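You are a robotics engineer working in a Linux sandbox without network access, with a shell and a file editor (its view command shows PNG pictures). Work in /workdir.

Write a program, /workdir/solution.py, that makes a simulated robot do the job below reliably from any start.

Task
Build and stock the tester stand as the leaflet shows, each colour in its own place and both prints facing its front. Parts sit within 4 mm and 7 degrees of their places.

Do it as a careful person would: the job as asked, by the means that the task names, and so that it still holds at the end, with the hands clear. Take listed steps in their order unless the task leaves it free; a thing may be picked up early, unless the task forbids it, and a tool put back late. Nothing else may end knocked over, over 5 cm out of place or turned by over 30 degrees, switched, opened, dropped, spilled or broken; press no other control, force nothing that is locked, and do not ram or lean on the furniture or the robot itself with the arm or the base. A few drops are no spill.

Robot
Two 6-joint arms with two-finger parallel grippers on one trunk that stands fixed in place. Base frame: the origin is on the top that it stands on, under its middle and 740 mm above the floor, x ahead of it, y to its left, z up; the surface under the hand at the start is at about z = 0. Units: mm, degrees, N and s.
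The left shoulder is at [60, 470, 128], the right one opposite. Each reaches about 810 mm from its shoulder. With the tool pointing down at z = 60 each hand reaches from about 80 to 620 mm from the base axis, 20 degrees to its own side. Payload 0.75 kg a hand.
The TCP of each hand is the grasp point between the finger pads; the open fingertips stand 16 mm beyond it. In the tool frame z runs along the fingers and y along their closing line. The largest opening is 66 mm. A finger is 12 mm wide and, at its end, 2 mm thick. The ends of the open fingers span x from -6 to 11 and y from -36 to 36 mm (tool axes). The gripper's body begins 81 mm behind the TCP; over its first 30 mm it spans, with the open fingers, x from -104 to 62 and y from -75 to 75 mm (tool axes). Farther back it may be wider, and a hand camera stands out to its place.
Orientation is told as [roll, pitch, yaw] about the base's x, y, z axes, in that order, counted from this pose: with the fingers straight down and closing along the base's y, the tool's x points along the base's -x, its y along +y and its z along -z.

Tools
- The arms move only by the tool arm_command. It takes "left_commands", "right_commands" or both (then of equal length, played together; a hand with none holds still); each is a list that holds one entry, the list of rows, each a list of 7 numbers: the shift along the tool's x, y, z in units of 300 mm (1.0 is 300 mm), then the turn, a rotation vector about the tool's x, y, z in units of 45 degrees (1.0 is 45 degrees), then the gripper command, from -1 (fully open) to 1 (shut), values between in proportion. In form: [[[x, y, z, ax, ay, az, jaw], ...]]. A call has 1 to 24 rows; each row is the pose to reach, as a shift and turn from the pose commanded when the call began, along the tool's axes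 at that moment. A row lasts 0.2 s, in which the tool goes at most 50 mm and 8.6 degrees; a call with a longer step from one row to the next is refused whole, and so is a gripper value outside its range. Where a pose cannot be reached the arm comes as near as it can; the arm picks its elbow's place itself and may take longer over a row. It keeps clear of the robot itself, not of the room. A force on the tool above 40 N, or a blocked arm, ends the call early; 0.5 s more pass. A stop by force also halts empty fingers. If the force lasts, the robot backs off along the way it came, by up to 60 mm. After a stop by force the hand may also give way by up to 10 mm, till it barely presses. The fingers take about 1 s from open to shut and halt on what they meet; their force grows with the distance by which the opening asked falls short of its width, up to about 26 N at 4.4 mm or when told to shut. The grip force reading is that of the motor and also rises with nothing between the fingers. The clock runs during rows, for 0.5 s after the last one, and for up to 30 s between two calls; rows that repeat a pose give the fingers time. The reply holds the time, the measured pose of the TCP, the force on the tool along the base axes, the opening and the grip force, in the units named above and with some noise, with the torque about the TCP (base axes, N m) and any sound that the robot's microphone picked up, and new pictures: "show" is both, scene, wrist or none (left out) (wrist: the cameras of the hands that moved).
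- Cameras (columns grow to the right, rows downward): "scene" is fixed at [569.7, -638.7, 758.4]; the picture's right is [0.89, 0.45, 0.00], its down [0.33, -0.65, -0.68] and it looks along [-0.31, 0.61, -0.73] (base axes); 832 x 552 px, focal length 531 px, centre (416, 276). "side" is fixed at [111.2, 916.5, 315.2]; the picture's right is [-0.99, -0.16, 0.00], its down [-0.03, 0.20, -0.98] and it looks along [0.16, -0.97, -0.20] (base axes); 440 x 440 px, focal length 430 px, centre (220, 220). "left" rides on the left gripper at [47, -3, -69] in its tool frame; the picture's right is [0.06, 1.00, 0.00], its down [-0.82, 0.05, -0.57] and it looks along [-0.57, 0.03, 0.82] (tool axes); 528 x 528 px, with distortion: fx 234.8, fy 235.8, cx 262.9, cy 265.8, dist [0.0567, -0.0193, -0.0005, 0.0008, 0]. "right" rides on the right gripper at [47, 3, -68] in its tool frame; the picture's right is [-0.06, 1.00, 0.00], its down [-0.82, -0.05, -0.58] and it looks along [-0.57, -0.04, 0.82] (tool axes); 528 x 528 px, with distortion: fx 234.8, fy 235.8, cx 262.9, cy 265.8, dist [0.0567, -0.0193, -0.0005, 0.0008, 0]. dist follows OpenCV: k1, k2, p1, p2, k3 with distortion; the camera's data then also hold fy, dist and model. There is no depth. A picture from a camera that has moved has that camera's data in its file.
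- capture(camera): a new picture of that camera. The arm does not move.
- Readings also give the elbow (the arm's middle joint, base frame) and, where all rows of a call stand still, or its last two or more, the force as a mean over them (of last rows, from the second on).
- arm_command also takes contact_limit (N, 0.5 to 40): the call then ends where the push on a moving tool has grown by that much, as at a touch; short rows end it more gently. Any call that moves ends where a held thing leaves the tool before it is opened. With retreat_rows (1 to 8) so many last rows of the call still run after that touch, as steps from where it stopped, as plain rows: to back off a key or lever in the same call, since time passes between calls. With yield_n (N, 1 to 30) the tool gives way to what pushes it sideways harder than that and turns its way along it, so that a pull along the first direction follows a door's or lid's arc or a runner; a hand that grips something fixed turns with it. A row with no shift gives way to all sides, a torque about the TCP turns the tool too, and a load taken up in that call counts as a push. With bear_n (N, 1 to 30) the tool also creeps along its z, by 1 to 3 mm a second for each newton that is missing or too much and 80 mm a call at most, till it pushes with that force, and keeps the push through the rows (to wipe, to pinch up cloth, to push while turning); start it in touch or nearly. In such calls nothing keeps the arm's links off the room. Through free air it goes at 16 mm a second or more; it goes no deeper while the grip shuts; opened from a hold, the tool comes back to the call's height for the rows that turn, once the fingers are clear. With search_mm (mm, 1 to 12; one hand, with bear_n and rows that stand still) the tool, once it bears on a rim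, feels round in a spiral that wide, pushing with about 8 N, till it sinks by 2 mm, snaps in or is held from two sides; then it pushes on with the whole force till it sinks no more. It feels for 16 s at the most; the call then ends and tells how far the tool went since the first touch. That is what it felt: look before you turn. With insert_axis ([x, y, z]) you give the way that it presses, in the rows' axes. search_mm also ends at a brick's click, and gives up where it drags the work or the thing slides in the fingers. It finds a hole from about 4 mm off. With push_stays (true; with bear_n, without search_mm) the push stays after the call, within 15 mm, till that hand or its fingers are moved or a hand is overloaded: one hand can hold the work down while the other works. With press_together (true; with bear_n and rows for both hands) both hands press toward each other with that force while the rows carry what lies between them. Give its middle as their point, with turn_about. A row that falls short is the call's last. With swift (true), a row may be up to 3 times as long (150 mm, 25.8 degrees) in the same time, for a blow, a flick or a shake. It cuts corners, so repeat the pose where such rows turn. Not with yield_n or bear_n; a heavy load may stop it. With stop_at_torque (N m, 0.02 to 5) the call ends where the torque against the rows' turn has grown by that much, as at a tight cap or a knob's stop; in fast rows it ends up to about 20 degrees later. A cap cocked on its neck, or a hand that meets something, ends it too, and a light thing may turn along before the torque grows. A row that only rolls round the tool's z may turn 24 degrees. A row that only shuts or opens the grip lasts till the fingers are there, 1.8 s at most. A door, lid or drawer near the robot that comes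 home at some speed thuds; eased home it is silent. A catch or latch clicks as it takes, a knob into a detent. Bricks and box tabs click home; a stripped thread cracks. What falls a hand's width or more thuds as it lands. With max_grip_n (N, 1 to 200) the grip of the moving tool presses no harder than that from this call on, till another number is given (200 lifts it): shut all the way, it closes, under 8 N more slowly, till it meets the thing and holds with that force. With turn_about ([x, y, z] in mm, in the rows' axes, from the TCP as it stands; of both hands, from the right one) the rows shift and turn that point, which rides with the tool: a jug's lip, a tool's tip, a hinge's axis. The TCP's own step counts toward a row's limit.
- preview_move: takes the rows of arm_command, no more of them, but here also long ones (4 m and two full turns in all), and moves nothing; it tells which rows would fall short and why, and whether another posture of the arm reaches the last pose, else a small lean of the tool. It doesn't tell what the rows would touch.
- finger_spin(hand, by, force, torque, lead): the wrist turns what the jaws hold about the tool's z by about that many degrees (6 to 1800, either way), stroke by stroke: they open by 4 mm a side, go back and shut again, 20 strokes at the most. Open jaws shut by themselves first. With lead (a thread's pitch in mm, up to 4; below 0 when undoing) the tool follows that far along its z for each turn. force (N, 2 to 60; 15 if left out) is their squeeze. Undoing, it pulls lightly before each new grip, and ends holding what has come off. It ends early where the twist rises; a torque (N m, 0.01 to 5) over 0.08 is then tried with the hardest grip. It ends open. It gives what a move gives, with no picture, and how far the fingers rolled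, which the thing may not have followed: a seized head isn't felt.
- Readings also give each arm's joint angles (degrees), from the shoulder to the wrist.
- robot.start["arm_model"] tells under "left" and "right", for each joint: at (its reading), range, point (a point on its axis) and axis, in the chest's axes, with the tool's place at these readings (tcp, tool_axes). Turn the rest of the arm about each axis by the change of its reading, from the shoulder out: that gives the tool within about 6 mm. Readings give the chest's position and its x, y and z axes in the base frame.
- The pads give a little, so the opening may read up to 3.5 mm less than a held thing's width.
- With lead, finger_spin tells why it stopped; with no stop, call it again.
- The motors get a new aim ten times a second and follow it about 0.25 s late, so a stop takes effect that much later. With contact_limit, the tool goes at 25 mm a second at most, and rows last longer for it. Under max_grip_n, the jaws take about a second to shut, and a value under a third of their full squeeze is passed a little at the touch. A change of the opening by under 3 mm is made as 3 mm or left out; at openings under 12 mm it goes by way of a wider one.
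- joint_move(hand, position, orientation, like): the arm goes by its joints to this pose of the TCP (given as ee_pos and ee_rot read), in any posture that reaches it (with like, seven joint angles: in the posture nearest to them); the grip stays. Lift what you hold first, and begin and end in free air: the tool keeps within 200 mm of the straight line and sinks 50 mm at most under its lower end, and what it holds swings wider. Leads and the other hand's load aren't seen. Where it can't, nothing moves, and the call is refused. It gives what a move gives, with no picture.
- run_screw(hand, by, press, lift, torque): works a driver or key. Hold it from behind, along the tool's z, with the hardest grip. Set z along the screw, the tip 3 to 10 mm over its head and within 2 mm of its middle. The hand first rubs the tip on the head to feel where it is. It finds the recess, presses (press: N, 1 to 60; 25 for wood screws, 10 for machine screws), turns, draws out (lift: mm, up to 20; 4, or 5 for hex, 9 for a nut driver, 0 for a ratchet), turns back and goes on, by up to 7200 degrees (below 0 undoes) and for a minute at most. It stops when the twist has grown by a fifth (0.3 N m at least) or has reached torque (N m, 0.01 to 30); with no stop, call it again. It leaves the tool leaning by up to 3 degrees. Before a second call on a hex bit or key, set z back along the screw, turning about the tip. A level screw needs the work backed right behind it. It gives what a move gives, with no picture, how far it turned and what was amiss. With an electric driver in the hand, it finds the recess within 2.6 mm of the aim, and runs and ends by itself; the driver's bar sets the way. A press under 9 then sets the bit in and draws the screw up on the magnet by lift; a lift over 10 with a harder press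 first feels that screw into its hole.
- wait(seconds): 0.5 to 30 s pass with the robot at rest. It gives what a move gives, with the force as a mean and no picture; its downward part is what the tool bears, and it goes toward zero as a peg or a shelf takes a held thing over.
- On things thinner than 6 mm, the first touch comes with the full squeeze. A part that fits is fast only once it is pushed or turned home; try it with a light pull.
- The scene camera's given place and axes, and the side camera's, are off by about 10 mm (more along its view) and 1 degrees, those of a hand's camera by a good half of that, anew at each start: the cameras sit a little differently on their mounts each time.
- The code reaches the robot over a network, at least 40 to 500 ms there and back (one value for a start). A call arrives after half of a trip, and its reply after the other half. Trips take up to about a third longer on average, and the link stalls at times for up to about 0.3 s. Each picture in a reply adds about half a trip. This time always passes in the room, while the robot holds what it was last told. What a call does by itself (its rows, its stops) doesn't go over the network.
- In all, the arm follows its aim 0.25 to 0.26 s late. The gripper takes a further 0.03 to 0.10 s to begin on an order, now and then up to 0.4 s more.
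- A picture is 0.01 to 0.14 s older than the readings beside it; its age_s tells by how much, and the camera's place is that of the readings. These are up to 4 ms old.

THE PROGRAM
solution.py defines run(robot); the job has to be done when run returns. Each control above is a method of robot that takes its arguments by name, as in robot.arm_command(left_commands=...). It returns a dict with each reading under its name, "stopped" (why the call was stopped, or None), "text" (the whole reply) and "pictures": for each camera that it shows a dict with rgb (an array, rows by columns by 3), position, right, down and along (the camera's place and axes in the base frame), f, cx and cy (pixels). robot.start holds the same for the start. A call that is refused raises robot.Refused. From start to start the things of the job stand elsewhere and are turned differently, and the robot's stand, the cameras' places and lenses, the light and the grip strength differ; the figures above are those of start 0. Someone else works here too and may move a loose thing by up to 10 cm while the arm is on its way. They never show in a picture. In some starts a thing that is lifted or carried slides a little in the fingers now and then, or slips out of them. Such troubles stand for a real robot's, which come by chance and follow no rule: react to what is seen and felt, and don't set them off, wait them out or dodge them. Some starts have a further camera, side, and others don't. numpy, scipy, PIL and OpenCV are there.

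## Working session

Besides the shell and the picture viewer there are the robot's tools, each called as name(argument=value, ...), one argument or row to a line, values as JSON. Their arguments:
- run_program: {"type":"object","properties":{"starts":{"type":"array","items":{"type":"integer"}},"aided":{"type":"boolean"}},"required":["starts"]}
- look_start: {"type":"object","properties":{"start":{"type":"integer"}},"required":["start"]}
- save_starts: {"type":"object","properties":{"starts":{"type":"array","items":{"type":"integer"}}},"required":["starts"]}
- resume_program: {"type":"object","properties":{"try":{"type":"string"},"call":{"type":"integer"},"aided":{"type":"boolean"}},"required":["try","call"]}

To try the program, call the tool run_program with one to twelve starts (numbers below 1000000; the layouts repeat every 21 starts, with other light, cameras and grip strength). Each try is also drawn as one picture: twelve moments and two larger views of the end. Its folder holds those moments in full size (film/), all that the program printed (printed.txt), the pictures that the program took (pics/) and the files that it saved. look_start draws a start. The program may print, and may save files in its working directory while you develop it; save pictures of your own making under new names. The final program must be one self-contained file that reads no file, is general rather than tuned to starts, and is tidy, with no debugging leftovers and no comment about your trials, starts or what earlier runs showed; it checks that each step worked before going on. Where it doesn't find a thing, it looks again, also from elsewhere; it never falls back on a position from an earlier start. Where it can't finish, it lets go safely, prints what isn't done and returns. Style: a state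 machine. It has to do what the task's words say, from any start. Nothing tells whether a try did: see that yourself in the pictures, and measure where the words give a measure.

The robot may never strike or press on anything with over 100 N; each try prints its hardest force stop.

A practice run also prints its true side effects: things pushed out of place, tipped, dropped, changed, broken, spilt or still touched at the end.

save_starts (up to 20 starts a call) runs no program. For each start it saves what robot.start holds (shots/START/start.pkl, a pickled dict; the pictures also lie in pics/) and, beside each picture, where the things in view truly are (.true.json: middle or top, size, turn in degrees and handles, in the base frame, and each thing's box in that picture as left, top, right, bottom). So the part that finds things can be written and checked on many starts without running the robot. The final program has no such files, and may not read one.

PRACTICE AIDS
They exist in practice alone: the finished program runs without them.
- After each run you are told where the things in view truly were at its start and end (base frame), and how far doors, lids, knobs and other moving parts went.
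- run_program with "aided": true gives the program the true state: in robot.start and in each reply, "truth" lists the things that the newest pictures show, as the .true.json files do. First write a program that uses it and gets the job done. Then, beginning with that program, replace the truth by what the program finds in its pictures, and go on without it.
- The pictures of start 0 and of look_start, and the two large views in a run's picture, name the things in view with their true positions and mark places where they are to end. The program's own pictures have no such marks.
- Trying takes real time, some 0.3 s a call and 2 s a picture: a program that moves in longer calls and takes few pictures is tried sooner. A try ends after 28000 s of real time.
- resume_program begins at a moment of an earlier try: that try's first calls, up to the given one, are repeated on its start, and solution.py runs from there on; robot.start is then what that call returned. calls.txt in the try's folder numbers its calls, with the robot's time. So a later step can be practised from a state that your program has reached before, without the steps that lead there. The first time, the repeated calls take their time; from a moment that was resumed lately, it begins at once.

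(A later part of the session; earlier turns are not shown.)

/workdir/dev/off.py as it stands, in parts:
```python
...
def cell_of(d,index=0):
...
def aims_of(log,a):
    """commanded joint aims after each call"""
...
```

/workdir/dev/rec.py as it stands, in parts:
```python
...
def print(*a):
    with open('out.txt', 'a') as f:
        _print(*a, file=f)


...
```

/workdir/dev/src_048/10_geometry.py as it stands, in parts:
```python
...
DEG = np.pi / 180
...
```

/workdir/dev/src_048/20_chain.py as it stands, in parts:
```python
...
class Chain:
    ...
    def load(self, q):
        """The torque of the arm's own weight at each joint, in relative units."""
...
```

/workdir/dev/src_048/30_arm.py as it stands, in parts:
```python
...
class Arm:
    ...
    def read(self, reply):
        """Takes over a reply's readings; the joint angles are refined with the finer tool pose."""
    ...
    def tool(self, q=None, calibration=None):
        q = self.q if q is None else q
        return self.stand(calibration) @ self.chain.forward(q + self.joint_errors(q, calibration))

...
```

```bash
cd /workdir; cat dev/src/70_cell.py; cat dev/off.py; cat dev/rec.py; ls runs/048_start220 runs/048_start220/film | head -40
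```

```text
# ---------------------------------------------------------------- the two arms in their room

POST = [block(90, 90, 0, 700, is_round=True), block(130, 130, 0, 60, is_round=True)]
BEYOND = [block(500, 400, 0, 145, 400, 660)]
# Until the parts and the leaflet have been found, the arms keep clear of all the room where they might be.
UNSEEN_PARTS = [block(700, 1300, 0, 80, 300), block(330, 700, 0, 145, 300, 440)]
UNSEEN_LEAFLET = [solid.at(planar(425, y, 0)) for solid in LEAFLET_SOLIDS for y in (-140, 280, 700)]


class Cell:
    """Both arms, what stands around them, and safe travel among it."""

    def __init__(self, robot):
        self.robot = robot
        self.arms = [Arm(robot, "left"), Arm(robot, "right")]
        bases = [block(230, 230, 0, 70, *arm.chain.shoulder[:2], is_round=True) for arm in self.arms]
        self.fixtures = {"robot": POST + bases, "beyond": BEYOND, "unseen parts": UNSEEN_PARTS,
                         "leaflet": UNSEEN_LEAFLET}
        self.plinth = None
        self.parts = []

    def other(self, arm):
        return self.arms[arm is self.arms[0]]

    def obstacles(self, arm, ignored=(), with_plinth=True):
        """What this arm has to keep clear of; without an arm, all but the robot."""
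        solids = [solid for group in self.fixtures.values() for solid in group]
        if arm is not None:
            solids += arm_solids(self.other(arm))
            ignored = (*ignored, arm.held)
        if self.plinth is not None and with_plinth:
            solids.append(PLINTH_BLOCK.at(self.plinth))
        return solids + [solid for part in self.parts if part not in ignored for solid in part.solids()]

    def occluders(self, ignored=(), with_plinth=True):
        """The solids that are known to stand in the way of a view."""
        unseen = self.fixtures.get("unseen parts", []) + UNSEEN_LEAFLET
        return [solid for solid in self.obstacles(None, ignored, with_plinth) if solid not in unseen]

    def skin(self, arm):
        return hand_skin(arm.opening) if arm.held is None else loaded_skin(arm.held.kind, arm.width, arm.grip)

    def travel(self, arm, goal):
        """Takes the arm through free air to these joint readings."""
        ends, skin, solids = np.array([arm.q, goal]), self.skin(arm), self.obstacles(arm)
        path = plan_path(arm, ends, skin, solids, 12) or plan_path(arm, ends, skin, solids, 3)
        if path is None:
            raise Setback("no free way for the %s arm" % arm.name)
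        arm.follow(path)

    def park(self, arm):
        goal = arm.joints(pose(TOOL_DOWN, arm.chain.shoulder * [0, 0.92, 0] + [280, 0, 230]))
        if abs(goal - arm.q)[:3].max() > 3 * DEG:
            self.travel(arm, goal)

    def free(self, arm, tools, room=15.0):
        """Those of the tool poses that the arm reaches with room to spare."""
        tools = tools[arm.reaches(tools)]
        if not len(tools):
            return tools
        return tools[arm_clearance(arm, arm.joints(tools), self.skin(arm), self.obstacles(arm)) >= room]

    def keep_off(self, solids):
        """Lifts the hands out of this room, where lost things may be; later travel keeps clear of it."""
        self.fixtures["unseen parts"] = solids
        for arm in self.arms:
            straight = [shift(z=z) @ arm.tool() for z in range(0, 200, 10)]
            by_shoulder = [arm.tool(arm.q - np.eye(6)[1] * angle * DEG) for angle in range(25)]
            lifted = self.free(arm, np.array(straight + by_shoulder), 0)
            if len(lifted) and lifted[0, 2, 3] > arm.tool()[2, 3] + 5:
                arm.glide(lifted[0], 15)

    def nearest(self, arm, tools):
        """The joint readings of the tool pose that takes the least travel and the least bent wrist."""
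        q = arm.joints(tools)
        return q[(abs(q - arm.q) @ [2, 2, 2, 1, 1, 0.4] + abs(q[:, 3])).argmin()]

    def find_mounts(self):
        for arm in self.arms:
            mount = find_mount(View(self.robot.start["pictures"][arm.name], arm))
            for x in (260, 200, 320):
                if mount is None:
                    self.travel(arm, arm.joints(pose(TOOL_DOWN, (x, arm.chain.shoulder[1] * 0.6, 230))))
                    mount = find_mount(arm.look())
            if mount is None:
                raise Setback("the %s camera does not show the fingers" % arm.name)
            arm.rough_mount = mount

    def first_sight_of_plinth(self, arm):
        known = [] if self.plinth is None else [self.plinth[:2, 3]]
        orientations = attitudes((-30, 0, 30), (0,), (-20, -10, 0, 10, 20))
        for x, y in known + [(250, 20), (150, 20), (340, 20), (250, 120), (250, -80), (150, 120), (150, -80)]:
            tools = self.free(arm, viewpoints(arm, (x, y, 0), (340,), orientations))
            if len(tools):
                self.travel(arm, self.nearest(arm, tools))
                view = arm.look()
                match = find_plinth(view)
                if match:
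                    return view, match
        raise Setback("the plinth is not to be seen")

    def calibrate(self):
        """Learns where each hand truly is by looking at the plinth from many postures. Returns the views."""
        sightings = []
        for arm in self.arms:
            self.park(self.other(arm))
            view, match = self.first_sight_of_plinth(arm)
            sightings.append((view, inv(view.camera) @ match.place, match.covariance))
            self.plinth, misses = calibrate(self.arms, sightings, levelled(match.place))
            orientations = attitudes(range(-180, 180, 20), (-30, -15, 0, 15, 30), (-25, 0, 25))
            tools = self.free(arm, viewpoints(arm, self.plinth[:3, 3], (215, 270), orientations), 22)
            for goal in sorted(informative(arm, tools, 8), key=lambda q: q[5]):
                self.travel(arm, goal)
                view = arm.look()
                match = find_plinth(view)
                if match:
                    sightings.append((view, inv(view.camera) @ match.place, match.covariance))
                    self.plinth, misses = calibrate(self.arms, sightings, self.plinth)
            if sum(sighting[0].arm is arm and miss < 4 for sighting, miss in zip(sightings, misses)) < 5:
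                raise Setback("too few clear views of the plinth from the %s hand" % arm.name)
        return [sighting[0] for sighting in sightings]

    def widen_view(self, arm):
        """Has the empty fingers open with the next move, if there is room for that."""
        if arm_clearance(arm, arm.q[None], hand_skin(Arm.OPEN), self.occluders())[0] > 3:
            arm.opening = Arm.OPEN

    def view_of(self, arm, target, distances, orientations, room=15.0):
        """A picture of the target from the handiest of these viewpoints, or None if none is to be had."""
        tools = self.free(arm, viewpoints(arm, target, distances, orientations), room)
        if not len(tools):
            return None
        self.travel(arm, self.nearest(arm, tools))
        return arm.look()

    def views_around(self, target, count, distances, yaws, tilts=(-20, 0, 20)):
        """Pictures of the target from so many of these sides, taken by whichever empty hand gets there."""
        views = []
        for yaw in yaws:
            orientations = attitudes((yaw - 20, yaw, yaw + 20), tilts, (-15, 0, 15))
            for arm in sorted(self.arms, key=lambda arm: norm(arm.chain.shoulder - target)):
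                is_wanted = len(views) < count and arm.held is None
                if is_wanted and arm.reaches(viewpoints(arm, target, distances, orientations)).any():
                    self.park(self.other(arm))
                    self.widen_view(arm)
                    view = self.view_of(arm, target, distances, orientations)
                    if view:
                        views.append(view)
                        break
        return views

    def side_views(self, arm, part, count):
        """Yields pictures of the part from aslant, where heights show; each from another side, the clearest first."""
        self.park(self.other(arm))
        self.widen_view(arm)
        body = part.solids()[0]
        distances = np.array([190, 240]) + max(0, 2.5 * body.half[2] - 95)
        orientations = attitudes(range(-180, 180, 30), (-45, -30, -10))
        tools = self.free(arm, viewpoints(arm, body.place[:3, 3], distances, orientations))
        if len(tools):
            q, occluders, cameras = arm.joints(tools), self.occluders((part,)), tools @ arm.mount()
            sights = body.local(cameras[:, :3, 3])
            seen = np.array([len(visible_edges(part.edges, camera, part.place, occluders)) for camera in cameras])
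            broadside = abs(sights[:, :2]) @ body.half[1::-1] / norm(sights) / norm(body.half[:2])
            merits = seen / max(seen.max(), 1) + np.minimum(broadside, 0.65) - 0.06 * abs(q - arm.q).sum(1)
            merits[~part.kind.is_telling(sights)] = -np.inf
            for _ in range(count):
                if merits.max() > -np.inf:
                    best = merits.argmax()
                    merits[norm(tools[:, :3, 0] - tools[best, :3, 0]) < 0.6] = -np.inf
                    self.travel(arm, q[best])
                    yield arm.look()

    def stand_edges(self, eye):
        members = [(part, part.socket) for part in self.parts if part.socket is not None]
        return group_edges(eye, plinth_edges(eye), members, (DECK, POT))

    def move_plinth(self, place):
        self.plinth = levelled(place)
        for part in self.parts:
            if part.socket is not None:
                part.place = self.plinth @ part.socket

    def track_plinth(self, view):
        """The plinth's pose as this view has it, small errors of the arm included; None if it is not where it was."""
        occluders = [solid.at(part.place) for part in self.parts if part.socket is None and part.place is not None
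                     for solid in part.kind.blinds]
        match = follow_stand(view, self.stand_edges, self.plinth, occluders)
        if match and match.count > 70:
            self.move_plinth(match.place)
        return match and match.place
import sys,pickle,glob,json,time,types
sys.path.insert(0,'/workdir/dev')
exec(''.join(open(f).read() for f in sorted(glob.glob('/workdir/dev/src/*.py'))))
from mont import mont
np.set_printoptions(suppress=True,linewidth=220,precision=2)
def load(d):
    log=pickle.load(open(d+'/log.pkl','rb'))
    fs={c:sorted(glob.glob(d+f"/pics/*_{c}.png"),key=lambda f:int(f.split("/")[-1].split("_")[0])) for c in('left','right','scene','side')}
    n={c:0 for c in fs}
    for o in log:
        for c,p in o.get('pictures',{}).items():
            p['file']=fs[c][n[c]];n[c]+=1
    return log
def mkarms(start): 
    r=types.SimpleNamespace(start=start);return [Arm(r,'left'),Arm(r,'right')]
def mkview(o,arm):
    p=dict(o['pictures'][arm.name])
    if 'rgb' not in p: p['rgb']=cv2.imread(p['file'])[:,:,::-1]
    arm.read(o);v=View(p,arm);v.file=p.get('file','');v.rgb=p['rgb'];return v
def draw(v,items=(),scale=1,gain=1.0,mask=False):
    im=cv2.convertScaleAbs(np.ascontiguousarray(v.rgb[:,:,::-1]),alpha=gain)
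    if mask: im[cv2.morphologyEx(v.usable,cv2.MORPH_GRADIENT,np.ones((2,2),'u1'))>0]=(255,255,0)
    im=cv2.resize(im,None,fx=scale,fy=scale,interpolation=cv2.INTER_CUBIC)
    for model,place,*rest in items:
        cam=rest[0] if rest else v.camera
        e=model(apply(inv(place),cam[:3,3]))
        for u in v.project(apply(inv(cam)@place,e[:,:3])):
            u=((u+.5)*scale-.5).round().astype(int)
            if 0<=u[0]<im.shape[1] and 0<=u[1]<im.shape[0]: im[u[1]:u[1]+1+(scale>1),u[0]:u[0]+1+(scale>1)]=(0,255,0)
    cv2.putText(im,getattr(v,'file','')[-13:-4],(3,14),0,0.5,(0,255,255),1)
    return im
def tw(T): return untwist(T)/np.repeat([1,DEG],3)
def mounted(start):
    arms=mkarms(start)
    for a in arms: a.rough_mount=find_mount(mkview(start,a))
    return arms
def truth(o,name): return [t for t in o['truth'] if t['name']==name]
class EndOfLog(Exception): pass
class Replay:
    Refused=RuntimeError
    def __init__(s,d,quiet=False): s.log=load(d);s.i=0;s.start=s._get(0);s.quiet=quiet
    def _get(s,i):
        o=dict(s.log[i]);o['pictures']={c:dict(p,rgb=cv2.imread(p['file'])[:,:,::-1]) for c,p in o['pictures'].items()};return o
    def __getattr__(s,name):
        def call(**kw):
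            s.i+=1
            if s.i>=len(s.log): raise EndOfLog()
            if s.log[s.i]['call']!=name or s.log[s.i]['args'].get('show')!=kw.get('show'): raise EndOfLog('diverged at %d'%s.i)
            return s._get(s.i)
        return call
def calibrated(d):
    log=load(d);notes=pickle.load(open(d+'/notes.pkl','rb'));arms=mkarms(log[0]);n=[n for n in notes if n['kind']=='cal'][-1]
    for a,c,m in zip(arms,n['cals'],n['mounts']): a.calibration=np.r_[c,np.zeros(21-len(c))];a.rough_mount=m
    return log,arms,n['plinth'],notes
def tagged(log,arms,*tags): return [mkview(o,a) for o in log if o['tag'] in tags for a in arms if a.name in o['pictures']]
def rectify(v,plane,xr,yr,s=5,cam=None,tick=10,gamma=1):
    cam=v.camera if cam is None else cam
    x,y=np.meshgrid(np.arange(xr[0],xr[1],1/s),np.arange(yr[1],yr[0],-1/s))
    u=v.project(apply(inv(cam)@plane,np.stack([x,y,0*x],-1))).astype('f4')
    im=cv2.remap(np.ascontiguousarray(v.rgb[:,:,::-1]),u,None,cv2.INTER_CUBIC);im=(255*(im/255.)**gamma).astype('u1')
    for a in range(-300,300,tick):
        if xr[0]<a<xr[1]:
            c=int(round((a-xr[0])*s));im[::6,c]=(0,255,0);cv2.putText(im,str(a),(c+1,10),0,.35,(0,255,255))
        if yr[0]<a<yr[1]:
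            r=int(round((yr[1]-a)*s));im[r,::6]=(0,255,0);cv2.putText(im,str(a),(1,r-1),0,.35,(0,255,255))
    return im
XZ=turn(x=90);YZ=turn(z=90)@turn(x=90)

def kind_of(name):
    return PANEL if 'panel' in name else DECK if 'deck' in name else LIPSTICK if 'lipstick' in name else POT if 'pot' in name else HEADER if 'header' in name else STRIP
def part_of(name,place=None): return Part(name,kind_of(name),place,name.split()[0])
def noted(d,*kinds):
    log,arms,pl,notes=calibrated(d);T=[n['T'] for n in notes if n['kind']=='T']
    for n in notes:
        if n['kind'] in kinds:
            a=arms[n['arm']=='right'];n['T']=T and T[0];n['run']=d
            yield n,(lambda a=a,n=n:mkview(log[n['at']],a)),a
def tplace(t): return planar(t['centre'][0],t['centre'][1],t['yaw'],t['foot_top_z'][0])
exec(open('/workdir/dev/truthy.py').read())
def surveyed(d,tags=('survey','leaflet','cal')):
    log,arms,pl,notes=calibrated(d)
    things=[t for o in log if o['tag'] in ('survey','leaflet','cal','start',None) for t in o.get('truth',[])]
    T=pl@inv(tplace([t for t in things if t['name']=='tester plinth'][0]))
    c=types.SimpleNamespace(plinth=pl);from_truth(c,things,T)
    c.T=T;c.leaflet=[t for t in things if t['name']=='leaflet'][:1];c.arms=arms
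    return tagged(log,arms,*tags),c
def cell_of(d,index=0):
    log,arms,pl,notes=calibrated(d);c=Cell(types.SimpleNamespace(start=log[0]));c.arms=arms;c.plinth=pl
    m=[n for n in notes if n['kind']=='map'][index];c.parts=kit(list(LIPSTICK_TINTS),list(POT_TINTS))
    for p in c.parts: p.place=m['places'][p.name]
    first=[n for n in notes if n['kind']=='map'][0]['places']
    del c.fixtures['unseen parts']
    v=[mkview(o,a) for o in log if o['tag']=='read_leaflet' for a in arms if a.name in o['pictures']][-1]
    c.fixtures['leaflet']=[s.at(levelled(find_leaflet(v).place)) for s in LEAFLET_SOLIDS]
    c.fixtures['rest']=[s.at(first['lipstick deck']) for s in REST_SOLIDS]
    c.fixtures['rack']=[RACK_BLOCK.at(first['first side panel']@inv(RACK_PLACES['first side panel']))]
    for a in arms: a.read(log[m['at']])
    return c,log,notes
def aims_of(log,a):
    """commanded joint aims after each call"""
    T=None;out={}
    for i,o in enumerate(log):
        k=o['args']
        if o['call']=='joint_move' and k['hand']==a.name:
            T=pose(Rotation.from_euler('xyz',k['orientation'],degrees=True).as_matrix()@TOOL_DOWN,k['position'])
        elif a.name+'_commands' in k:
            T=T@twist(np.array(k[a.name+'_commands'][0][-1][:6])*np.repeat([300,45*DEG],3))
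            if o['stopped']: a.read(o);T=a.chain.forward(a.q)
        else: continue
        out[i]=a.chain.inverse(T)
    return out


# ---- dev only: recording
import pickle, time, traceback
LOG = []
TAG = {}


class Recorder:
    def __init__(self, robot):
        self._robot, self.start, self.Refused = robot, robot.start, robot.Refused
        self._keep(robot.start, 'start', {})

    def _keep(self, o, name, kw):
        d = {k: v for k, v in o.items() if k != 'pictures'}
        d['pictures'] = {c: {a: b for a, b in p.items() if a != 'rgb'} for c, p in o.get('pictures', {}).items()}
        d.update(call=name, args=kw, tag=TAG.get('tag'))
        LOG.append(d)

    def __getattr__(self, name):
        def call(**kw):
            o = getattr(self._robot, name)(**kw)
            self._keep(o, name, kw)
            return o
        return call


NOTES = []


def note(kind, **kw):
    NOTES.append(dict(kind=kind, at=len(LOG) - 1, **kw))


_run = run
_print = print


def print(*a):
    with open('out.txt', 'a') as f:
        _print(*a, file=f)


def run(robot):
    np.set_printoptions(suppress=True, linewidth=220, precision=2)
    t0 = time.process_time()
    try:
        _run(Recorder(robot))
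    except Exception:
        print(traceback.format_exc())
        _print(traceback.format_exc()[-300:])
    _print('calls', len(LOG), 'pictures', sum(len(o['pictures']) for o in LOG), 'cpu', round(time.process_time() - t0), 't', LOG[-1].get('t'))
    pickle.dump(LOG, open('log.pkl', 'wb'))
    pickle.dump(NOTES, open('notes.pkl', 'wb'))
runs/048_start220:
calls.txt
film
film.png
log.pkl
notes.pkl
out.txt
pics
printed.txt
solution.py

runs/048_start220/film:
00_0s.png
01_40s.png
02_82s.png
03_144s.png
04_236s.png
05_330s.png
06_458s.png
07_635s.png
08_832s.png
09_1027s.png
10_1203s.png
11_1339s.png
```

```bash
cd /workdir; cat > /tmp/b220.py <<'E'
exec(open('/workdir/dev/off.py').read())
d='/workdir/runs/048_start220'
c,log,notes=cell_of(d)
L,R=c.arms
for i,o in enumerate(log):
    if o.get('stopped'): print(i,o['tag'],o['stopped'])
al=aims_of(log,L);ar=aims_of(log,R)
for i in range(118,136):
    o=log[i];L.read(o);R.read(o)
    print(i,o['tag'][:12],[k[0] for k in o['args'] if 'commands' in k],[len(v[0]) for k,v in o['args'].items() if 'commands' in k],'L',L.tool()[:3,3].round(),(L.q/DEG).round(1),'F',L.force,'aim',(al[i]/DEG).round(1) if i in al else '', 'R',R.tool()[:3,3].round(), o['left_elbow'])
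print(c.plinth)
print(L.chain.shoulder)
E
python3 /tmp/b220.py; cat dev/src/20_chain.py
```

```text
126 verify first side panel stopped in row 14 (left hand): the arm was blocked; the commanded pose is now the measured one
127 approach first side panel stopped in row 22 (left hand): the arm was blocked; the commanded pose is now the measured one
118 insert first ['l'] [7] L [338. -40.  83.] [-63.4  62.3  15.1   4.2 101.6 -62.7] F [-2.1  4.2  5.3] aim [-63.4  62.2  14.8   4.2 101.6 -62.6] R [ 279. -433.  227.] [191.1, 207.9, 215.0]
119 insert first ['l'] [3] L [340. -43.  82.] [-63.3  63.7  12.4   4.  102.  -62.7] F [ 0.9 -0.1  5.9] aim [-63.4  63.7  12.    4.  102.  -63. ] R [ 279. -433.  227.] [192.9, 206.0, 208.0]
120 insert first ['l'] [8] L [340. -44.  81.] [-63.3  62.9  14.2   4.2 100.9 -62.6] F [ 3.2 -4.8  7.7] aim [-63.3  63.7  12.    4.4 102.3 -63. ] R [ 279. -433.  227.] [192.0, 206.9, 211.0]
121 insert first ['l'] [8] L [340. -43.  67.] [-63.3  62.4  17.9   4.   98.5 -62.5] F [-1.   2.4  1.4] aim [-63.2  64.4  12.    4.  101.6 -63. ] R [ 279. -433.  227.] [191.9, 208.0, 214.0]
122 insert first ['l'] [3] L [340. -44.  67.] [-63.4  63.   16.9   4.2  99.  -62.8] F [-2.6  5.9  5. ] aim [-63.3  65.   12.    4.4 101.  -63. ] R [ 279. -433.  227.] [191.7, 207.2, 211.1]
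123 release firs ['l'] [4] L [340. -44.  67.] [-63.4  63.9  15.    4.3 100.1 -62.7] F [ 2.5 -5.3  1.6] aim [-63.4  61.9  16.    4.2  99.5 -62.8] R [ 279. -433.  227.] [192.0, 206.1, 206.0]
124 release firs ['l'] [6] L [340. -44.  67.] [-63.4  63.9  15.1   4.3 100.1 -62.7] F [ 0.8 -0.6 -0.4] aim [-63.4  61.9  16.    4.2  99.5 -62.8] R [ 279. -433.  227.] [192.1, 206.1, 207.0]
125 release firs ['l'] [10] L [334. -34. 105.] [-63.5  61.5  12.3   4.2 105.8 -62.7] F [ 1.1 -1.6 -4. ] aim [-63.4  58.8  12.    4.3 105.7 -62.7] R [ 279. -433.  227.] [191.3, 209.0, 218.9]
126 verify first ['l'] [14] L [347. -57. 143.] [-63.4  63.1   2.    4.  102.8  -5.7] F [-3.2  3.9 -1.8] aim [-63.4  53.9  20.5   3.9  93.5  -6.4] R [ 279. -433.  227.] [192.1, 207.0, 211.0]
127 approach fir ['l'] [22] L [537. 371. 310.] [-15.5  44.    2.4   8.3 126.5  -5.7] F [-5.   2.1 -8.3] aim [-15.5  35.2  20.1   7.5 117.7  -7.2] R [ 279. -433.  227.] [302.1, 403.0, 303.1]
128 recover firs ['r'] [5] L [535. 371. 313.] [-15.5  43.7   2.2   8.3 126.7  -5.7] F [ 2.5 -0.4  1.4] aim  R [ 279. -433.  227.] [300.9, 403.1, 303.8]
129 recover firs ['r'] [10] L [535. 371. 313.] [-15.5  43.7   2.1   8.3 126.7  -5.7] F [ 2.  -0.3  0.7] aim  R [ 278. -432.  271.] [300.9, 403.1, 303.8]
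130 approach fir ['l'] [17] L [278. 431. 237.] [-13.6 -27.6 114.9   4.9  89.  -12.4] F [ 3.5 -1.   1.9] aim [-13.  -26.5 114.5   4.8  89.5 -11.7] R [ 279. -432.  272.] [-24.1, 490.0, 421.9]
131 approach fir ['r'] [19] L [278. 431. 236.] [-13.5 -27.6 115.    4.9  88.9 -12.3] F [ 1.8 -0.9  1.6] aim  R [339. -45. 114.] [-24.1, 489.9, 421.0]
132 approach fir ['r'] [3] L [278. 431. 236.] [-13.5 -27.7 115.1   4.9  88.9 -12.4] F [ 2.3 -0.5  2.1] aim  R [339. -45. 114.] [-24.1, 489.9, 421.0]
133 approach fir ['r'] [6] L [278. 431. 236.] [-13.5 -27.7 115.1   4.9  88.9 -12.4] F [ 1.4 -0.7  0.9] aim  R [340. -44.  96.] [-24.1, 489.9, 421.0]
134 approach fir ['r'] [6] L [278. 431. 236.] [-13.5 -27.7 115.1   4.9  88.9 -12.4] F [ 2.  -0.7  0.9] aim  R [340. -44.  94.] [-24.1, 489.9, 421.0]
135 approach fir ['r'] [3] L [278. 431. 236.] [-13.5 -27.7 115.2   4.9  88.9 -12.4] F [ 1.9 -0.4  1.9] aim  R [339. -44.  94.] [-24.1, 489.9, 421.0]
[[ -0.     1.     0.   317.21]
 [ -1.    -0.     0.    60.25]
 [  0.     0.     1.     0.  ]
 [  0.     0.     0.     1.  ]]
[ 60. 470. 128.]

# ---------------------------------------------------------------- kinematics

class Chain:
    """An arm with a waist, two pitching joints and a spherical wrist. Angles are in radians."""

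    JOINTS = [0, 1, 3, 4, 5, 6]
    WRIST_TO_TOOL = np.array([[0.0, 0, 1], [0, 1, 0], [-1, 0, 0]])

    def __init__(self, model, chest):
        points = np.array(model["point"])[self.JOINTS] + chest
        side = np.sign(model["axis"][0][2])
        self.signs = np.array([side, 1, 1, side, 1, side])
        self.limits = np.sort(np.array(model["range"])[self.JOINTS] * self.signs[:, None] * DEG)
        at = self.angles(model["at"])
        self.shoulder = points[1]
        self.upper = (axis_turns(2, at[0]) @ axis_turns(1, at[1])).T @ (points[2] - points[1]) * [1, 0, 1]
        self.forearm = norm(points[4] - points[2])
        self.hand = norm(np.array(model["tcp"]) + chest - points[4])
        self.reach = norm(self.upper) + self.forearm

    def angles(self, reading):
        return np.array(reading)[self.JOINTS] * self.signs * DEG

    def frames(self, q):
        """The joints' axes, a point on each, and the tool's pose."""
        q = np.asarray(q)
        waist = axis_turns(2, q[..., 0])
        forearm = waist @ axis_turns(1, q[..., 1] + q[..., 2] - np.pi / 2)
        rolled = forearm @ axis_turns(0, q[..., 3])
        hand = rolled @ axis_turns(1, q[..., 4])
        elbow = self.shoulder + waist @ axis_turns(1, q[..., 1]) @ self.upper
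        wrist = elbow + forearm[..., 0] * self.forearm
        tool = np.tile(np.eye(4), q.shape[:-1] + (1, 1))
        tool[..., :3, :3] = hand @ axis_turns(0, q[..., 5]) @ self.WRIST_TO_TOOL
        tool[..., :3, 3] = wrist + hand[..., 0] * self.hand
        axes = [waist[..., 2], waist[..., 1], waist[..., 1], forearm[..., 0], rolled[..., 1], hand[..., 0]]
        shoulder = np.broadcast_to(self.shoulder, elbow.shape)
        return np.stack(axes, -2), np.stack([shoulder, shoulder, elbow, wrist, wrist, wrist], -2), tool

    def forward(self, q):
        return self.frames(q)[2]

    def jacobian(self, q, point):
        """How a point that rides with the tool moves, and how the tool turns, with each joint."""
        axes, origins, _ = self.frames(q)
        return np.vstack([np.cross(axes, point - origins).T, axes.T])

    def load(self, q):
        """The torque of the arm's own weight at each joint, in relative units."""
        axes, origins, tool = self.frames(q)
        elbow, wrist = origins[..., 2, :], origins[..., 4, :]
        masses = ((0.3, (self.shoulder + elbow) / 2, 2), (0.3, (elbow + wrist) / 2, 3),
                  (0.4, (wrist + tool[..., :3, 3]) / 2, 5))
        return sum(mass * (np.arange(6) < joints) * (axes * np.cross(centre[..., None, :] - origins, -UP)).sum(-1)
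                   for mass, centre, joints in masses) / 300

    def inverse(self, tool):
        """The elbow-up joint angles for tool poses; the arm is stretched toward a pose out of reach."""
        way = tool[..., :3, 3] - tool[..., :3, 2] * self.hand - self.shoulder
        upper, lean = norm(self.upper), np.arctan2(self.upper[0], self.upper[2])
        distance = np.clip(norm(way), 20, self.reach - 1e-6)
        waist = np.arctan2(way[..., 1], way[..., 0])
        inner = np.arccos(np.clip((upper ** 2 + distance ** 2 - self.forearm ** 2) / (2 * upper * distance), -1, 1))
        shoulder = np.arctan2(norm(way[..., :2]), way[..., 2]) - inner - lean
        elbow = np.arccos((distance ** 2 - upper ** 2 - self.forearm ** 2) / (2 * upper * self.forearm)) + lean
        forearm = axis_turns(2, waist) @ axis_turns(1, shoulder + elbow - np.pi / 2)
        rest = np.swapaxes(forearm, -1, -2) @ tool[..., :3, :3] @ self.WRIST_TO_TOOL.T
        return np.stack([waist, shoulder, elbow, np.arctan2(rest[..., 1, 0], -rest[..., 2, 0]),
                         np.arccos(np.clip(rest[..., 0, 0], -1, 1)), np.arctan2(rest[..., 0, 1], rest[..., 0, 2])], -1)

    def workable(self, q):
        """Whether the angles keep clear of the joints' ends and of the singular postures."""
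        margin = np.array([6, 2.5, 6, 6, 6, 6]) * DEG
        low = np.maximum(self.limits[:, 0] + margin, np.array([-150, -90, 23, -110, 14, -180]) * DEG)
        high = np.minimum(self.limits[:, 1] - margin, np.array([150, 90, 165, 110, 180, 180]) * DEG)
        return ((q > low) & (q < high)).all(-1)
```

```bash
cd /workdir; cat > /tmp/el.py <<'E'
import pickle,glob,numpy as np
out=[]
for f in sorted(glob.glob('/workdir/runs/0[34]*/log.pkl')):
    log=pickle.load(open(f,'rb'))
    m=min((abs(o[s+'_joint angles'][3]) if False else o[s+'_joint angles'][3],s,i,o['tag']) for i,o in enumerate(log) for s in('left','right'))
    out.append((m,f.split('/')[-2]))
out.sort()
print(len(out))
for o in out[:14]: print(o)
print(log[0]['arm_model']['left']['range'])
E
python3 /tmp/el.py; grep -n -B2 -A1 -E "LOST|^==" runs/048_start229/out.txt | cut -c1-150 | awk '/LOST|==/' 
```

```text
4:== first side panel left cost 0.1 tilt 0 [ 0.  0. 40.] seat call 69
17:== second side panel left cost 0.1 tilt 0 [ 0.  0. 40.] seat call 97
30:== lipstick deck right cost 0.1 tilt 0 [ 0.  0. -5.] seat call 120
43:== beige lipstick right cost 0.2 tilt 0 [ 0.  0. 59.] seat call 147
56:== pink lipstick left cost 0.2 tilt 0 [ 0.  0. 59.] seat call 174
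69:== orange lipstick left cost 0.2 tilt 0 [ 0.  0. 59.] seat call 212
82:== red lipstick left cost 0.9 tilt 10 [ 0.  0. 59.] seat call 239
95:== purple lipstick left cost 0.9 tilt 10 [ 0.  0. 59.] seat call 272
110:== brown lipstick right cost 4.2 tilt 30 [ 0.  0. 59.] seat call 314
123:== green balm pot right cost 0.1 tilt 0 [ 0.  0. 15.] seat call 353
136:== yellow balm pot right cost 0.7 tilt 0 [ 0.  0. 15.] seat call 378
150:== blue balm pot right cost 0.1 tilt 0 [ 0.  0. 15.] RELAY call 402
156:== blue balm pot left cost 0.3 tilt 10 [ 0.  0. 15.] seat call 428
169:== header card left cost 2.1 tilt 20 [ 34.   0. 115.] seat call 457
182:== front strip left cost 1.4 tilt 0 [-34.   0.  22.] seat call 485
188: plinth [ 2.74 18.77  0.15  0.01 -0.   -0.63] 0.08 0.11 133 LOST
191: plinth [ 1.37 19.78  0.42  0.05 -0.01 -0.41] 0.06 0.10 133 LOST
194: plinth [ 2.29 19.29  1.62  0.03 -0.01  0.22] 0.04 0.09 130 LOST
197: plinth [-0.76 19.52  0.63  0.03  0.04  0.05] 0.06 0.08 124 LOST
200: plinth [-1.63 20.36  0.26  0.02  0.03 -0.06] 0.06 0.09 125 LOST
209: plinth [-0.49 13.39 -0.22 -0.07 -0.05 -0.09] 0.13 0.20 341 LOST
210: plinth [-0.54 15.15  0.2   0.02 -0.05  0.64] 0.07 0.16 352 LOST
213: plinth [-0.13 16.04 -0.19 -0.06 -0.1   0.16] 0.13 0.20 341 LOST
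214: plinth [-0.17 17.63  0.22  0.01 -0.03  1.  ] 0.07 0.15 352 LOST
217: plinth [-1.06 15.58 -0.21 -0.08 -0.11  0.15] 0.13 0.20 341 LOST
218: plinth [-1.03 17.41  0.28  0.04 -0.07  0.83] 0.07 0.15 352 LOST
235: plinth [ 0.49 17.73  0.13  0.03 -0.06 -0.23] 0.08 0.16 351 LOSTTraceback (most recent call last):
  File "/tmp/el.py", line 5, in <module>
    m=min((abs(o[s+'_joint angles'][3]) if False else o[s+'_joint angles'][3],s,i,o['tag']) for i,o in enumerate(log) for s in('left','right'))
  File "/tmp/el.py", line 5, in <genexpr>
    m=min((abs(o[s+'_joint angles'][3]) if False else o[s+'_joint angles'][3],s,i,o['tag']) for i,o in enumerate(log) for s in('left','right'))
                                                      ~^^^^^^^^^^^^^^^^^^^
KeyError: 'left_joint angles'
```

```bash
cd /workdir; cat dev/src/60_find.py; sed -n 1,281p dev/src/40_view.py | awk '/^class Match/,0'
```

```text
# ---------------------------------------------------------------- finding things

CLEAR = 0.44


def best_placements(evidence, grid, inside, yaws, count):
    """Slides a shape over a map of evidence for and against it; `inside` weighs points of the shape's frame."""
    cell = grid[0, 1, 0] - grid[0, 0, 0]
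    reach = int(160 / cell) * cell
    around = ground_grid((-reach, reach + 1), (-reach, reach + 1), 0, cell)
    shapes = (inside(apply(turn(z=-yaw), around)).astype(np.float32) for yaw in yaws)
    scores = np.array([cv2.filter2D(evidence.astype(np.float32), -1, shape, borderType=cv2.BORDER_CONSTANT)
                       for shape in shapes])
    found = []
    for _ in range(count):
        k, row, column = np.unravel_index(scores.argmax(), scores.shape)
        found.append(planar(*grid[row, column, :2], yaws[k]))
        near = abs((yaws - yaws[k] + 90) % 180 - 90) < 25
        scores[near[:, None, None] & (norm(grid - grid[row, column]) < 35)] = -np.inf
    return found


def rectangle(width, depth, border):
    def inside(points):
        excess = np.maximum(abs(points[..., 0]) - width / 2, abs(points[..., 1]) - depth / 2)
        return np.where(excess < 0, 1.0, np.where(excess < border, -1.0, 0.0))
    return inside


def leeway(camera, place, mm, degrees, slack):
    """The covariance of a thing that stands on the table, seen by a camera whose own pose is a little off."""
    level = moved(spread((mm, mm, 0.01), (0.01, 0.01, degrees)), pose(place[:3, :3].T))
    return level + moved(spread(*slack), inv(place) @ camera)


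def find_plinth(view, occluders=()):
    """Searches the whole view for the plinth, though the hand may be tilted well off its reading."""
    grid = ground_grid((20, 560), (-280, 320), PLINTH_TOP, 4)
    wrist = apply(view.arm.tool(view.q), (0, 0, -view.arm.chain.hand))
    for roll, pitch in sorted(itertools.product((0, -5, 5, -10, 10), repeat=2), key=norm)[:13]:
        camera = shift(*wrist) @ turn(roll, pitch) @ shift(*-wrist) @ view.camera
        colours, valid = view.colours_at(grid, camera)
        ratio = (colours + 2) / view.table
        whiteness = np.minimum(np.log(ratio[..., 2] / ratio[..., 0]) - 0.25, ratio[..., 1] - 0.7)
        evidence = np.clip(whiteness * 8, -1, 1) * valid
        matches = []
        for guess in best_placements(evidence, grid, rectangle(232, 154, 20), np.arange(0, 180, 5), 2):
            covariance = leeway(camera, guess, 15, 6, (10, 5))
            rough = match_edges(view, camera, plinth_outline, guess, covariance, (30, 20, 14, 9, 6), occluders).place
            for flip in (turn(), turn(z=180)):
                matches.append(match_edges(view, camera, plinth_edges, guess @ flip, moved(covariance, flip),
                                           (10, 7, 5, 3, 2, 2), occluders, start=rough @ flip))
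        best = max(matches, key=lambda match: match.support * min(match.count, 250))
        if best.support > 0.88 and best.count > 150:
            best.place = view.camera @ inv(camera) @ best.place
            return best
    return None


def follow_stand(view, model, place, occluders):
    """Fits the stand at its last place or, as it is light and may have slid, near it. None if it is not there."""
    def fit(guess, mm, degrees, reaches):
        return match_edges(view, view.camera, model, guess, leeway(view.camera, guess, mm, degrees, (1, 0.3)),
                           reaches, occluders)

    def merit(match):
        """A fit elsewhere has to be plainly better, the more so the fewer edges are in view."""
        doubt = (0.1 + 12 / max(match.count, 1)) * min(norm(match.place[:3, 3] - unmoved.place[:3, 3]) / 4, 1)
        return match.clarity + match.firmness - doubt

    unmoved = fit(place, 2, 0.5, (8, 5, 3, 2, 2))
    if unmoved.count < 20 or min(unmoved.clarity, unmoved.firmness) > 0.52:
        return unmoved
    best = max(unmoved, fit(place, 8, 3, (24, 16, 10, 6, 3, 2)), key=merit)
    slides = [(x, 0) for x in (-32, -24, -16, -8, 8, 16, 24, 32)] + [(0, y) for y in (-18, -9, 9, 18)]
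    best = max([best] + [fit(levelled(best.place) @ shift(*slide), 3, 2, (10, 6, 3, 2, 2)) for slide in slides],
               key=merit)
    return best if best.clarity > CLEAR and best.firmness > 0.3 else None


def find_in_hand(view, arm, has_touched):
    """How the held part sits in the hand.

    It may have slid down, or turned round the pads at a touch; a card also by its own weight.
    """
    part, mount, pads = arm.held, arm.mount(), apply(arm.grip, PINCH)
    is_card = isinstance(part.kind, Card)
    if is_card:
        view.unmask_bright()

    def fit(slide, pivot):
        grip = shift(z=slide) @ arm.grip @ shift(*PINCH) @ turn(y=pivot) @ shift(*-PINCH)
        covariance = (moved(spread((0.7, 0.15, 0.7), (0.5, 1.5 if pivot else 0.5, 0.4)), grip @ shift(*PINCH))
                      + moved(spread(0.15, 0.1), grip @ mount) + spread((0, 0, 0 if pivot else 1), 0))
        return match_edges(view, mount, part.edges, inv(grip), covariance, (4, 3, 2))

    def merit(match):
        rise = (apply(arm.grip @ match.place, pads) - pads)[2]
        pivot = norm(untwist(arm.grip @ match.place)[3:]) / DEG
        return match.clarity - 0.004 * abs(rise) - 0.03 * max(rise - 2, 0) - 0.01 * pivot

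    pivots = part.kind.pivots if has_touched or is_card else ()
    return max([fit(slide, 0) for slide in (0, -3, 3, 6, 9, 12)]
               + [fit(0, side * pivot) for pivot in pivots for side in (-1, 1)], key=merit)


def calibrate(arms, sightings, plinth):
    """Finds the arms' joint errors, their cameras' mounts and the plinth's place from views of the plinth.

    A sighting is a view, the plinth's pose in its camera's frame and the covariance of that pose.
    Returns the plinth's place and how badly each sighting fits, in standard deviations.
    """
    size = len(Arm.CALIBRATION_SPREAD)
    groups = []
    for index, arm in enumerate(arms):
        own = [k for k, sighting in enumerate(sightings) if sighting[0].arm is arm]
        if own:
            seen = np.array([sightings[k][1] for k in own])
            noise = [sightings[k][2] + moved(spread(0.25, 0.05), inv(sightings[k][1])) for k in own]
            readings = np.array([sightings[k][0].q for k in own])
            groups.append((index, own, readings, seen, inv(np.linalg.cholesky(noise))))

    def misses(unknowns):
        result = np.zeros((len(sightings), 6))
        for index, own, q, seen, whiten in groups:
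            calibration = unknowns[index * size:(index + 1) * size] * Arm.CALIBRATION_SPREAD
            cameras = arms[index].tool(q, calibration) @ arms[index].mount(calibration)
            result[own] = (whiten @ untwist(inv(cameras @ seen) @ planar(*unknowns[-3:]))[..., None])[..., 0]
        return result

    def residuals(unknowns):
        result = misses(unknowns)
        return np.r_[(result / (1 + (result ** 2).mean(1, keepdims=True) / 4) ** 0.25).ravel(), unknowns[:-3]]

    first = np.r_[np.concatenate([arm.calibration / Arm.CALIBRATION_SPREAD for arm in arms]),
                  plinth[:2, 3], yaw_of(plinth)]
    unknowns = least_squares(residuals, first, method="lm").x
    for index, arm in enumerate(arms):
        arm.calibration = unknowns[index * size:(index + 1) * size] * Arm.CALIBRATION_SPREAD
    return planar(*unknowns[-3:]), norm(misses(unknowns)) / np.sqrt(6)

class Match:
    """A model's pose that fits a picture, how sure it is, the share of its edges that were found and how clearly.

    A long thing that has shifted lengthwise still shows most of its edges clearly. Its firmness tells that: it is the
    clarity of the edges that fix its x, or of those that fix its y, whichever is less.
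    """

    def __init__(self, place, covariance, support=0.0, count=0, clarity=0.0, firmness=0.0):
        self.place, self.covariance, self.support, self.count = place, covariance, support, count
        self.clarity, self.firmness = clarity, firmness


def project_edges(view, relative, edges):
    """Where the edge samples lie in the picture, their normals there, and the pixels to a mm along them."""
    pixels = view.project(apply(relative, edges[:, :3]))
    along = view.project(apply(relative, edges[:, :3] + edges[:, 3:6] * 0.5)) - pixels
    inward = view.project(apply(relative, edges[:, :3] + edges[:, 6:9] * 0.5)) - pixels
    normals = along[:, ::-1] * [-1, 1] / (norm(along)[:, None] + 1e-9)
    return pixels, normals * np.where((normals * inward).sum(1) < 0, -1, 1)[:, None], 2 * norm(along)


def edge_strength(steps, contrast):
    """How much colour steps look like the expected contrast; without one, any step counts."""
    return np.where(contrast.any(-1), (steps * contrast).sum(-1), norm(steps) * 0.6)


def search_edges(view, pixels, normals, contrast, reach):
    """The offset and the strength of the best edge along each normal, and whether it was in view."""
    stride = 0.5 if reach < 8 else 1.0
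    offsets = np.arange(-reach - 1.5, reach + 1.51, stride)
    colours, valid = view.sample(pixels[:, None] + offsets[:, None] * normals[:, None])
    strength = edge_strength(colours[:, 2:] - colours[:, :-2], contrast[:, None]) / (2 * stride)
    strength = np.where(valid[:, 2:] & valid[:, :-2], strength, 0)
    offsets = offsets[2:-2]
    before, middle, after = strength[:, :-2], strength[:, 1:-1], strength[:, 2:]
    peaks = (middle >= before) & (middle > after) & (middle > 0) & valid[:, :-4] & valid[:, 4:]
    best = np.argmax(peaks * np.sqrt(abs(middle)) * np.exp(-0.5 * (offsets / reach) ** 2), 1)
    a, b, c, is_peak = (values[np.arange(len(best)), best] for values in (before, middle, after, peaks))
    fine = np.clip((a - c) / (2 * (a - 2 * b + c) - 1e-9), -1, 1)
    centre = len(offsets) // 2 + 2
    return offsets[best] + fine * stride, b * is_peak, valid[:, centre - 3:centre + 4].all(1)


def visible_edges(model, camera, place, occluders):
    edges = model(apply(inv(place), camera[:3, 3]))
    points = apply(place, edges[:, :3])
    return edges[(apply(inv(camera), points)[:, 2] > 15) & in_sight(camera[:3, 3], points, occluders)]


class EdgeFinds:
    """The edges that one view shows near where a model's edges are expected."""

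    def __init__(self, view, camera, edges, place, reach):
        self.view, self.to_camera, self.points = view, inv(camera), edges[:, :3]
        pixels, self.normals, scale = project_edges(view, self.to_camera @ place, edges)
        offsets, self.strength, self.in_view = search_edges(view, pixels, self.normals, edges[:, 9:12], reach)
        self.targets = pixels + offsets[:, None] * self.normals
        self.worth = edges[:, 12] * self.in_view * np.clip(scale, 0.3, 3)

    def system(self, place):
        """How the model's edges move along their normals with its pose and, last, by how much they miss the finds."""
        relative = self.to_camera @ place
        points = apply(relative, self.points)
        pixels = self.view.project(points)
        pulls = np.stack([((self.view.project(points + 0.01 * axis) - pixels) * self.normals).sum(1) / 0.01
                          for axis in relative[:3, :3].T], 1)
        return np.column_stack([pulls, np.cross(self.points, pulls), ((self.targets - pixels) * self.normals).sum(1)])


def match_in_views(sights, model, guess, covariance, reaches, occluders=(), start=None):
    """Fits the model's pose to the edges in the views, each given with its camera's pose.

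    The covariance, in the model's frame, holds the pose to the guess.
    """
    place, prior = guess if start is None else start, inv(covariance)
    for reach in reaches:
        visible = [(view, camera, visible_edges(model, camera, place, occluders)) for view, camera in sights]
        finds = [EdgeFinds(*sight, place, reach) for sight in visible if len(sight[2]) >= 6]
        if not finds:
            return Match(place, covariance)
        worth, strength = np.concatenate([(found.worth, found.strength) for found in finds], 1)
        trust = worth * np.clip((strength - 1.2) / 3, 0, 1) / 0.8 ** 2
        for _ in range(4):
            rows = np.vstack([found.system(place) for found in finds])
            system, misses = rows[:, :6], rows[:, 6]
            weights = trust / (1 + (misses / max(0.5, reach / 5)) ** 2) / max(1, reach / 4)
            information = prior + system.T @ (system * weights[:, None])
            pull = system.T @ (weights * misses) - prior @ untwist(inv(guess) @ place)
            place = place @ twist(np.linalg.solve(information, pull))
    shares, clarities = worth / max(worth.sum(), 1e-9), strength / (strength + 3) * np.exp(-0.5 * misses ** 2)
    fixing = worth * (system[:, :2].T / (norm(system[:, :2]) + 1e-9)) ** 2
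    return Match(place, inv(information), shares @ ((strength > 2) & (abs(misses) < 1.2)),
                 sum(found.in_view.sum() for found in finds), shares @ clarities,
                 min((fixing @ clarities + 1.5) / (fixing.sum(1) + 3)))


def match_edges(view, camera, model, guess, covariance, reaches, occluders=(), start=None):
    return match_in_views([(view, camera)], model, guess, covariance, reaches, occluders, start)


def finger_edges(gap):
    lines = (((8.8, -0.45, 14), (-1.4, 0, 15.1), (0, 0, -1), 1.5), ((-1.4, 0, 15.1), (-22.4, 5.8, -42), (1, 0, 0), 2),
             ((8.9, 2.3, 13.9), (16.5, 19.6, -25), (-1, -1, 0), 2))
    return np.vstack([line_edge(*(np.array([start, end, inward]) + np.outer([1, 1, 0], [0, gap / 2, 0])) * [1, side, 1],
                                DARK, step=step) for side in (-1, 1) for start, end, inward, step in lines])


def find_mount(view):
    """Where the camera truly sits on the hand, from the outline of the fingers; None if they do not show well."""
    view.usable[:] = 1
    edges, tool = finger_edges(view.gap), inv(view.arm.rough_mount)
    normals = project_edges(view, tool, edges)[1]
    across = np.arange(-16, 17, 1.5)
    shifts = np.stack(np.meshgrid(across, across, np.arange(-28, 29, 2)), -1).reshape(-1, 3)
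    pixels = view.project(apply(tool, edges[::3, :3]) + shifts[:, None])
    outside, inside = (np.log(view.sample(pixels + way * normals[::3])[0].sum(-1) + 30) for way in (-4, 4))
    start = shift(*shifts[np.clip(outside - inside, -0.3, 0.6).mean(1).argmax()]) @ tool
    match = match_edges(view, np.eye(4), lambda eye: edges, tool, moved(spread((6, 6, 12), 0.6), inv(tool)),
                        (10, 7, 5, 3, 2, 2), start=start)
    return inv(match.place) if match.support > 0.75 else None
```

```bash
cd /workdir; sed -n 180,247p runs/048_start229/out.txt | cut -c1-150; sed -i "s/_joint angles/_joint_angles/g" /tmp/el.py; python3 - <<'E'
import pickle
log=pickle.load(open('/workdir/runs/048_start229/log.pkl','rb'))
print(log[0].keys(), log[5].keys())
E
```

```text
 plinth [-1.09  0.01 -2.26 -0.68  0.83  0.71] 0.32 0.46 176 
 seated [-0.3   0.11 -0.01 -0.78 -0.53  0.01] 0.53 84
== front strip left cost 1.4 tilt 0 [-34.   0.  22.] seat call 485
 pre [ 0.23  0.2  -0.01  0.02] 0.90 23
 pre [ 0.29 -0.06 -0.06  0.05] 0.91 22
 pre [ 0.11  0.16 -0.05 -0.01] 0.84 22
 grasp gap 2.8 [ 0.02 -0.11 -0.  ]
 hand [-0.05  0.11 -0.49 -0.3  -0.03  0.  ] 0.81 31 gap 2.8
 plinth [ 2.74 18.77  0.15  0.01 -0.   -0.63] 0.08 0.11 133 LOST
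  cpu find_stand 11
 hand [-0.79  0.24  0.85 -0.73  0.39  0.28] 0.81 32 gap 2.8
 plinth [ 1.37 19.78  0.42  0.05 -0.01 -0.41] 0.06 0.10 133 LOST
  cpu find_stand 11
 hand [-2.03  0.23 -2.47 -0.46  4.28  0.15] 0.77 32 gap 2.8
 plinth [ 2.29 19.29  1.62  0.03 -0.01  0.22] 0.04 0.09 130 LOST
  cpu find_stand 9
 hand [ 0.58 -0.01 -1.77 -0.19 -0.21  0.09] 0.77 32 gap 2.8
 plinth [-0.76 19.52  0.63  0.03  0.04  0.05] 0.06 0.08 124 LOST
  cpu find_stand 10
 hand [-0.12 -0.02 -2.82 -0.07  0.03  0.08] 0.78 32 gap 2.8
 plinth [-1.63 20.36  0.26  0.02  0.03 -0.06] 0.06 0.09 125 LOST
  cpu find_stand 10
 hand [-1.08 -0.04 -2.92  0.13  4.01  0.02] 0.79 32 gap 2.8
 plinth [ 0.68 -0.33 -3.36  0.57  0.13 -0.27] 0.31 0.44 133 
 hand [-0.02 -0.01 -0.05  0.02  0.01  0.04] 0.80 32 gap 2.8
 hover 5 calls [ 0.35 -0.39 14.38 -0.17  0.6   0.13] mouth [4.31 0.  ]
 sink 10.8(4.7,1.4) 9.8(-0.9,1.1) 4.7(-1.6,0.9) 4.0(-2.0,1.0) 3.8(-1.9,0.9) 3.7(-2.2,0.9) 3.5(-2.8,0.7) 3.2(-3.6,0.0)
 plinth [-1.48  2.06 -0.56 -0.    0.37 -0.31] 0.37 0.46 298 
 seated [-0.9  -0.18 -0.41  2.   -0.1   0.04] 0.73 62
 plinth [-0.49 13.39 -0.22 -0.07 -0.05 -0.09] 0.13 0.20 341 LOST
 plinth [-0.54 15.15  0.2   0.02 -0.05  0.64] 0.07 0.16 352 LOST
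 plinth [-0.48 -2.66 -0.82 -0.06 -0.2  -0.26] 0.46 0.50 401 
 seated [-0.16  0.28  0.21 -0.37 -0.01  0.21] 0.61 66
 plinth [-0.13 16.04 -0.19 -0.06 -0.1   0.16] 0.13 0.20 341 LOST
 plinth [-0.17 17.63  0.22  0.01 -0.03  1.  ] 0.07 0.15 352 LOST
 plinth [0.93 0.46 1.25 0.48 0.04 0.02] 0.37 0.44 395 
 seated [ 0.1   0.43 -0.2  -0.16 -0.46 -0.65] 0.55 72
 plinth [-1.06 15.58 -0.21 -0.08 -0.11  0.15] 0.13 0.20 341 LOST
 plinth [-1.03 17.41  0.28  0.04 -0.07  0.83] 0.07 0.15 352 LOST
 plinth [-1.85 -0.05 -1.48  1.47  0.19  0.23] 0.43 0.47 305 
 seated [-0.16 -0.86  1.25 -0.4  -0.44 -0.04] 0.64 114
 plinth [ 0.72  0.07 -0.82  0.17  0.53  0.65] 0.37 0.44 330 
 seated [ 0.19  0.17  1.48 -0.85  0.82  0.29] 0.62 63
 plinth [ 0.04  0.05 -0.8   0.15  0.58 -0.06] 0.37 0.45 331 
 seated [-0.    0.09  2.79 -0.76 -0.31  0.08] 0.64 64
 plinth [ 0.01  0.06 -0.88  0.13  0.58  0.  ] 0.37 0.45 331 
 seated [ 0.09  0.06  2.85 -0.38 -0.12 -0.07] 0.66 68
 plinth [-0.06 -0.14 -0.84  0.15  0.56  0.07] 0.38 0.44 330 
 seated [-0.   -0.46  2.77 -0.08  0.05 -1.36] 0.62 69
 plinth [ 0.04  0.1  -0.84  0.13  0.58 -0.06] 0.37 0.44 331 
 seated [ 0.01 -0.04  0.82  0.13 -0.48  0.23] 0.71 53
 plinth [ 0.08  0.12 -0.96 -0.08  0.69 -0.07] 0.36 0.45 331 
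 seated [-0.3   0.18  0.69 -0.18 -0.17 -0.92] 0.68 63
 plinth [-0.07 -0.13 -0.86  0.14  0.56  0.08] 0.37 0.45 331 
 seated [ 0.33 -0.41  0.4   0.48  0.23 -0.  ] 0.36 56
 plinth [ 0.49 17.73  0.13  0.03 -0.06 -0.23] 0.08 0.16 351 LOST
 plinth [ 0.71 -0.14 -0.63  0.48 -0.31 -0.56] 0.50 0.54 382 
 seated [ 0.46 -0.35  0.58 -0.37  2.13 -0.01] 0.52 60
 plinth [-0.71 -0.06 -0.84  0.19  0.53  0.56] 0.39 0.45 332 
 seated [ 0.35  0.27  1.58 -0.17  0.63 -0.  ] 0.49 60
 plinth [-0.01  0.1  -0.97 -0.05  0.63  0.03] 0.38 0.45 333 
 seated [ 0.06  0.15  0.37  0.22 -0.4  -0.  ] 0.47 53
 plinth [-0.01 -0.07 -0.82  0.19  0.54  0.  ] 0.39 0.45 332 
 seated [-0.27  0.03 -0.22 -0.07 -0.12 -0.02] 0.47 58
 plinth [-0.02 -0.02 -0.81  0.18  0.54  0.03] 0.38 0.45 332 
 seated [-0.5   0.34 -0.03 -0.4   0.25 -0.56] 0.72 62
  cpu inspect 27
The tester stand is built and stocked.
dict_keys(['stopped', 'text', 't', 'left_ee_pos', 'left_ee_rot', 'left_contact_force', 'left_ft_torque', 'left_finger_gap', 'left_finger_force', 'left_joint angles', 'left_elbow', 'right_ee_pos', 'right_ee_rot', 'right_contact_force', 'right_ft_torque', 'right_finger_gap', 'right_finger_force', 'right_joint angles', 'right_elbow', 'chest position', 'chest axes', 'arm_model', 'pictures', 'call', 'args', 'tag']) dict_keys(['stopped', 'text', 't', 'left_ee_pos', 'left_ee_rot', 'left_contact_force', 'left_mean force', 'left_ft_torque', 'left_finger_gap', 'left_finger_force', 'left_joint angles', 'left_elbow', 'right_ee_pos', 'right_ee_rot', 'right_contact_force', 'right_mean force', 'right_ft_torque', 'right_finger_gap', 'right_finger_force', 'right_joint angles', 'right_elbow', "left joints allow a turn about the tool's z of", 'chest position', 'chest axes', 'pictures', 'call', 'args', 'tag'])
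```

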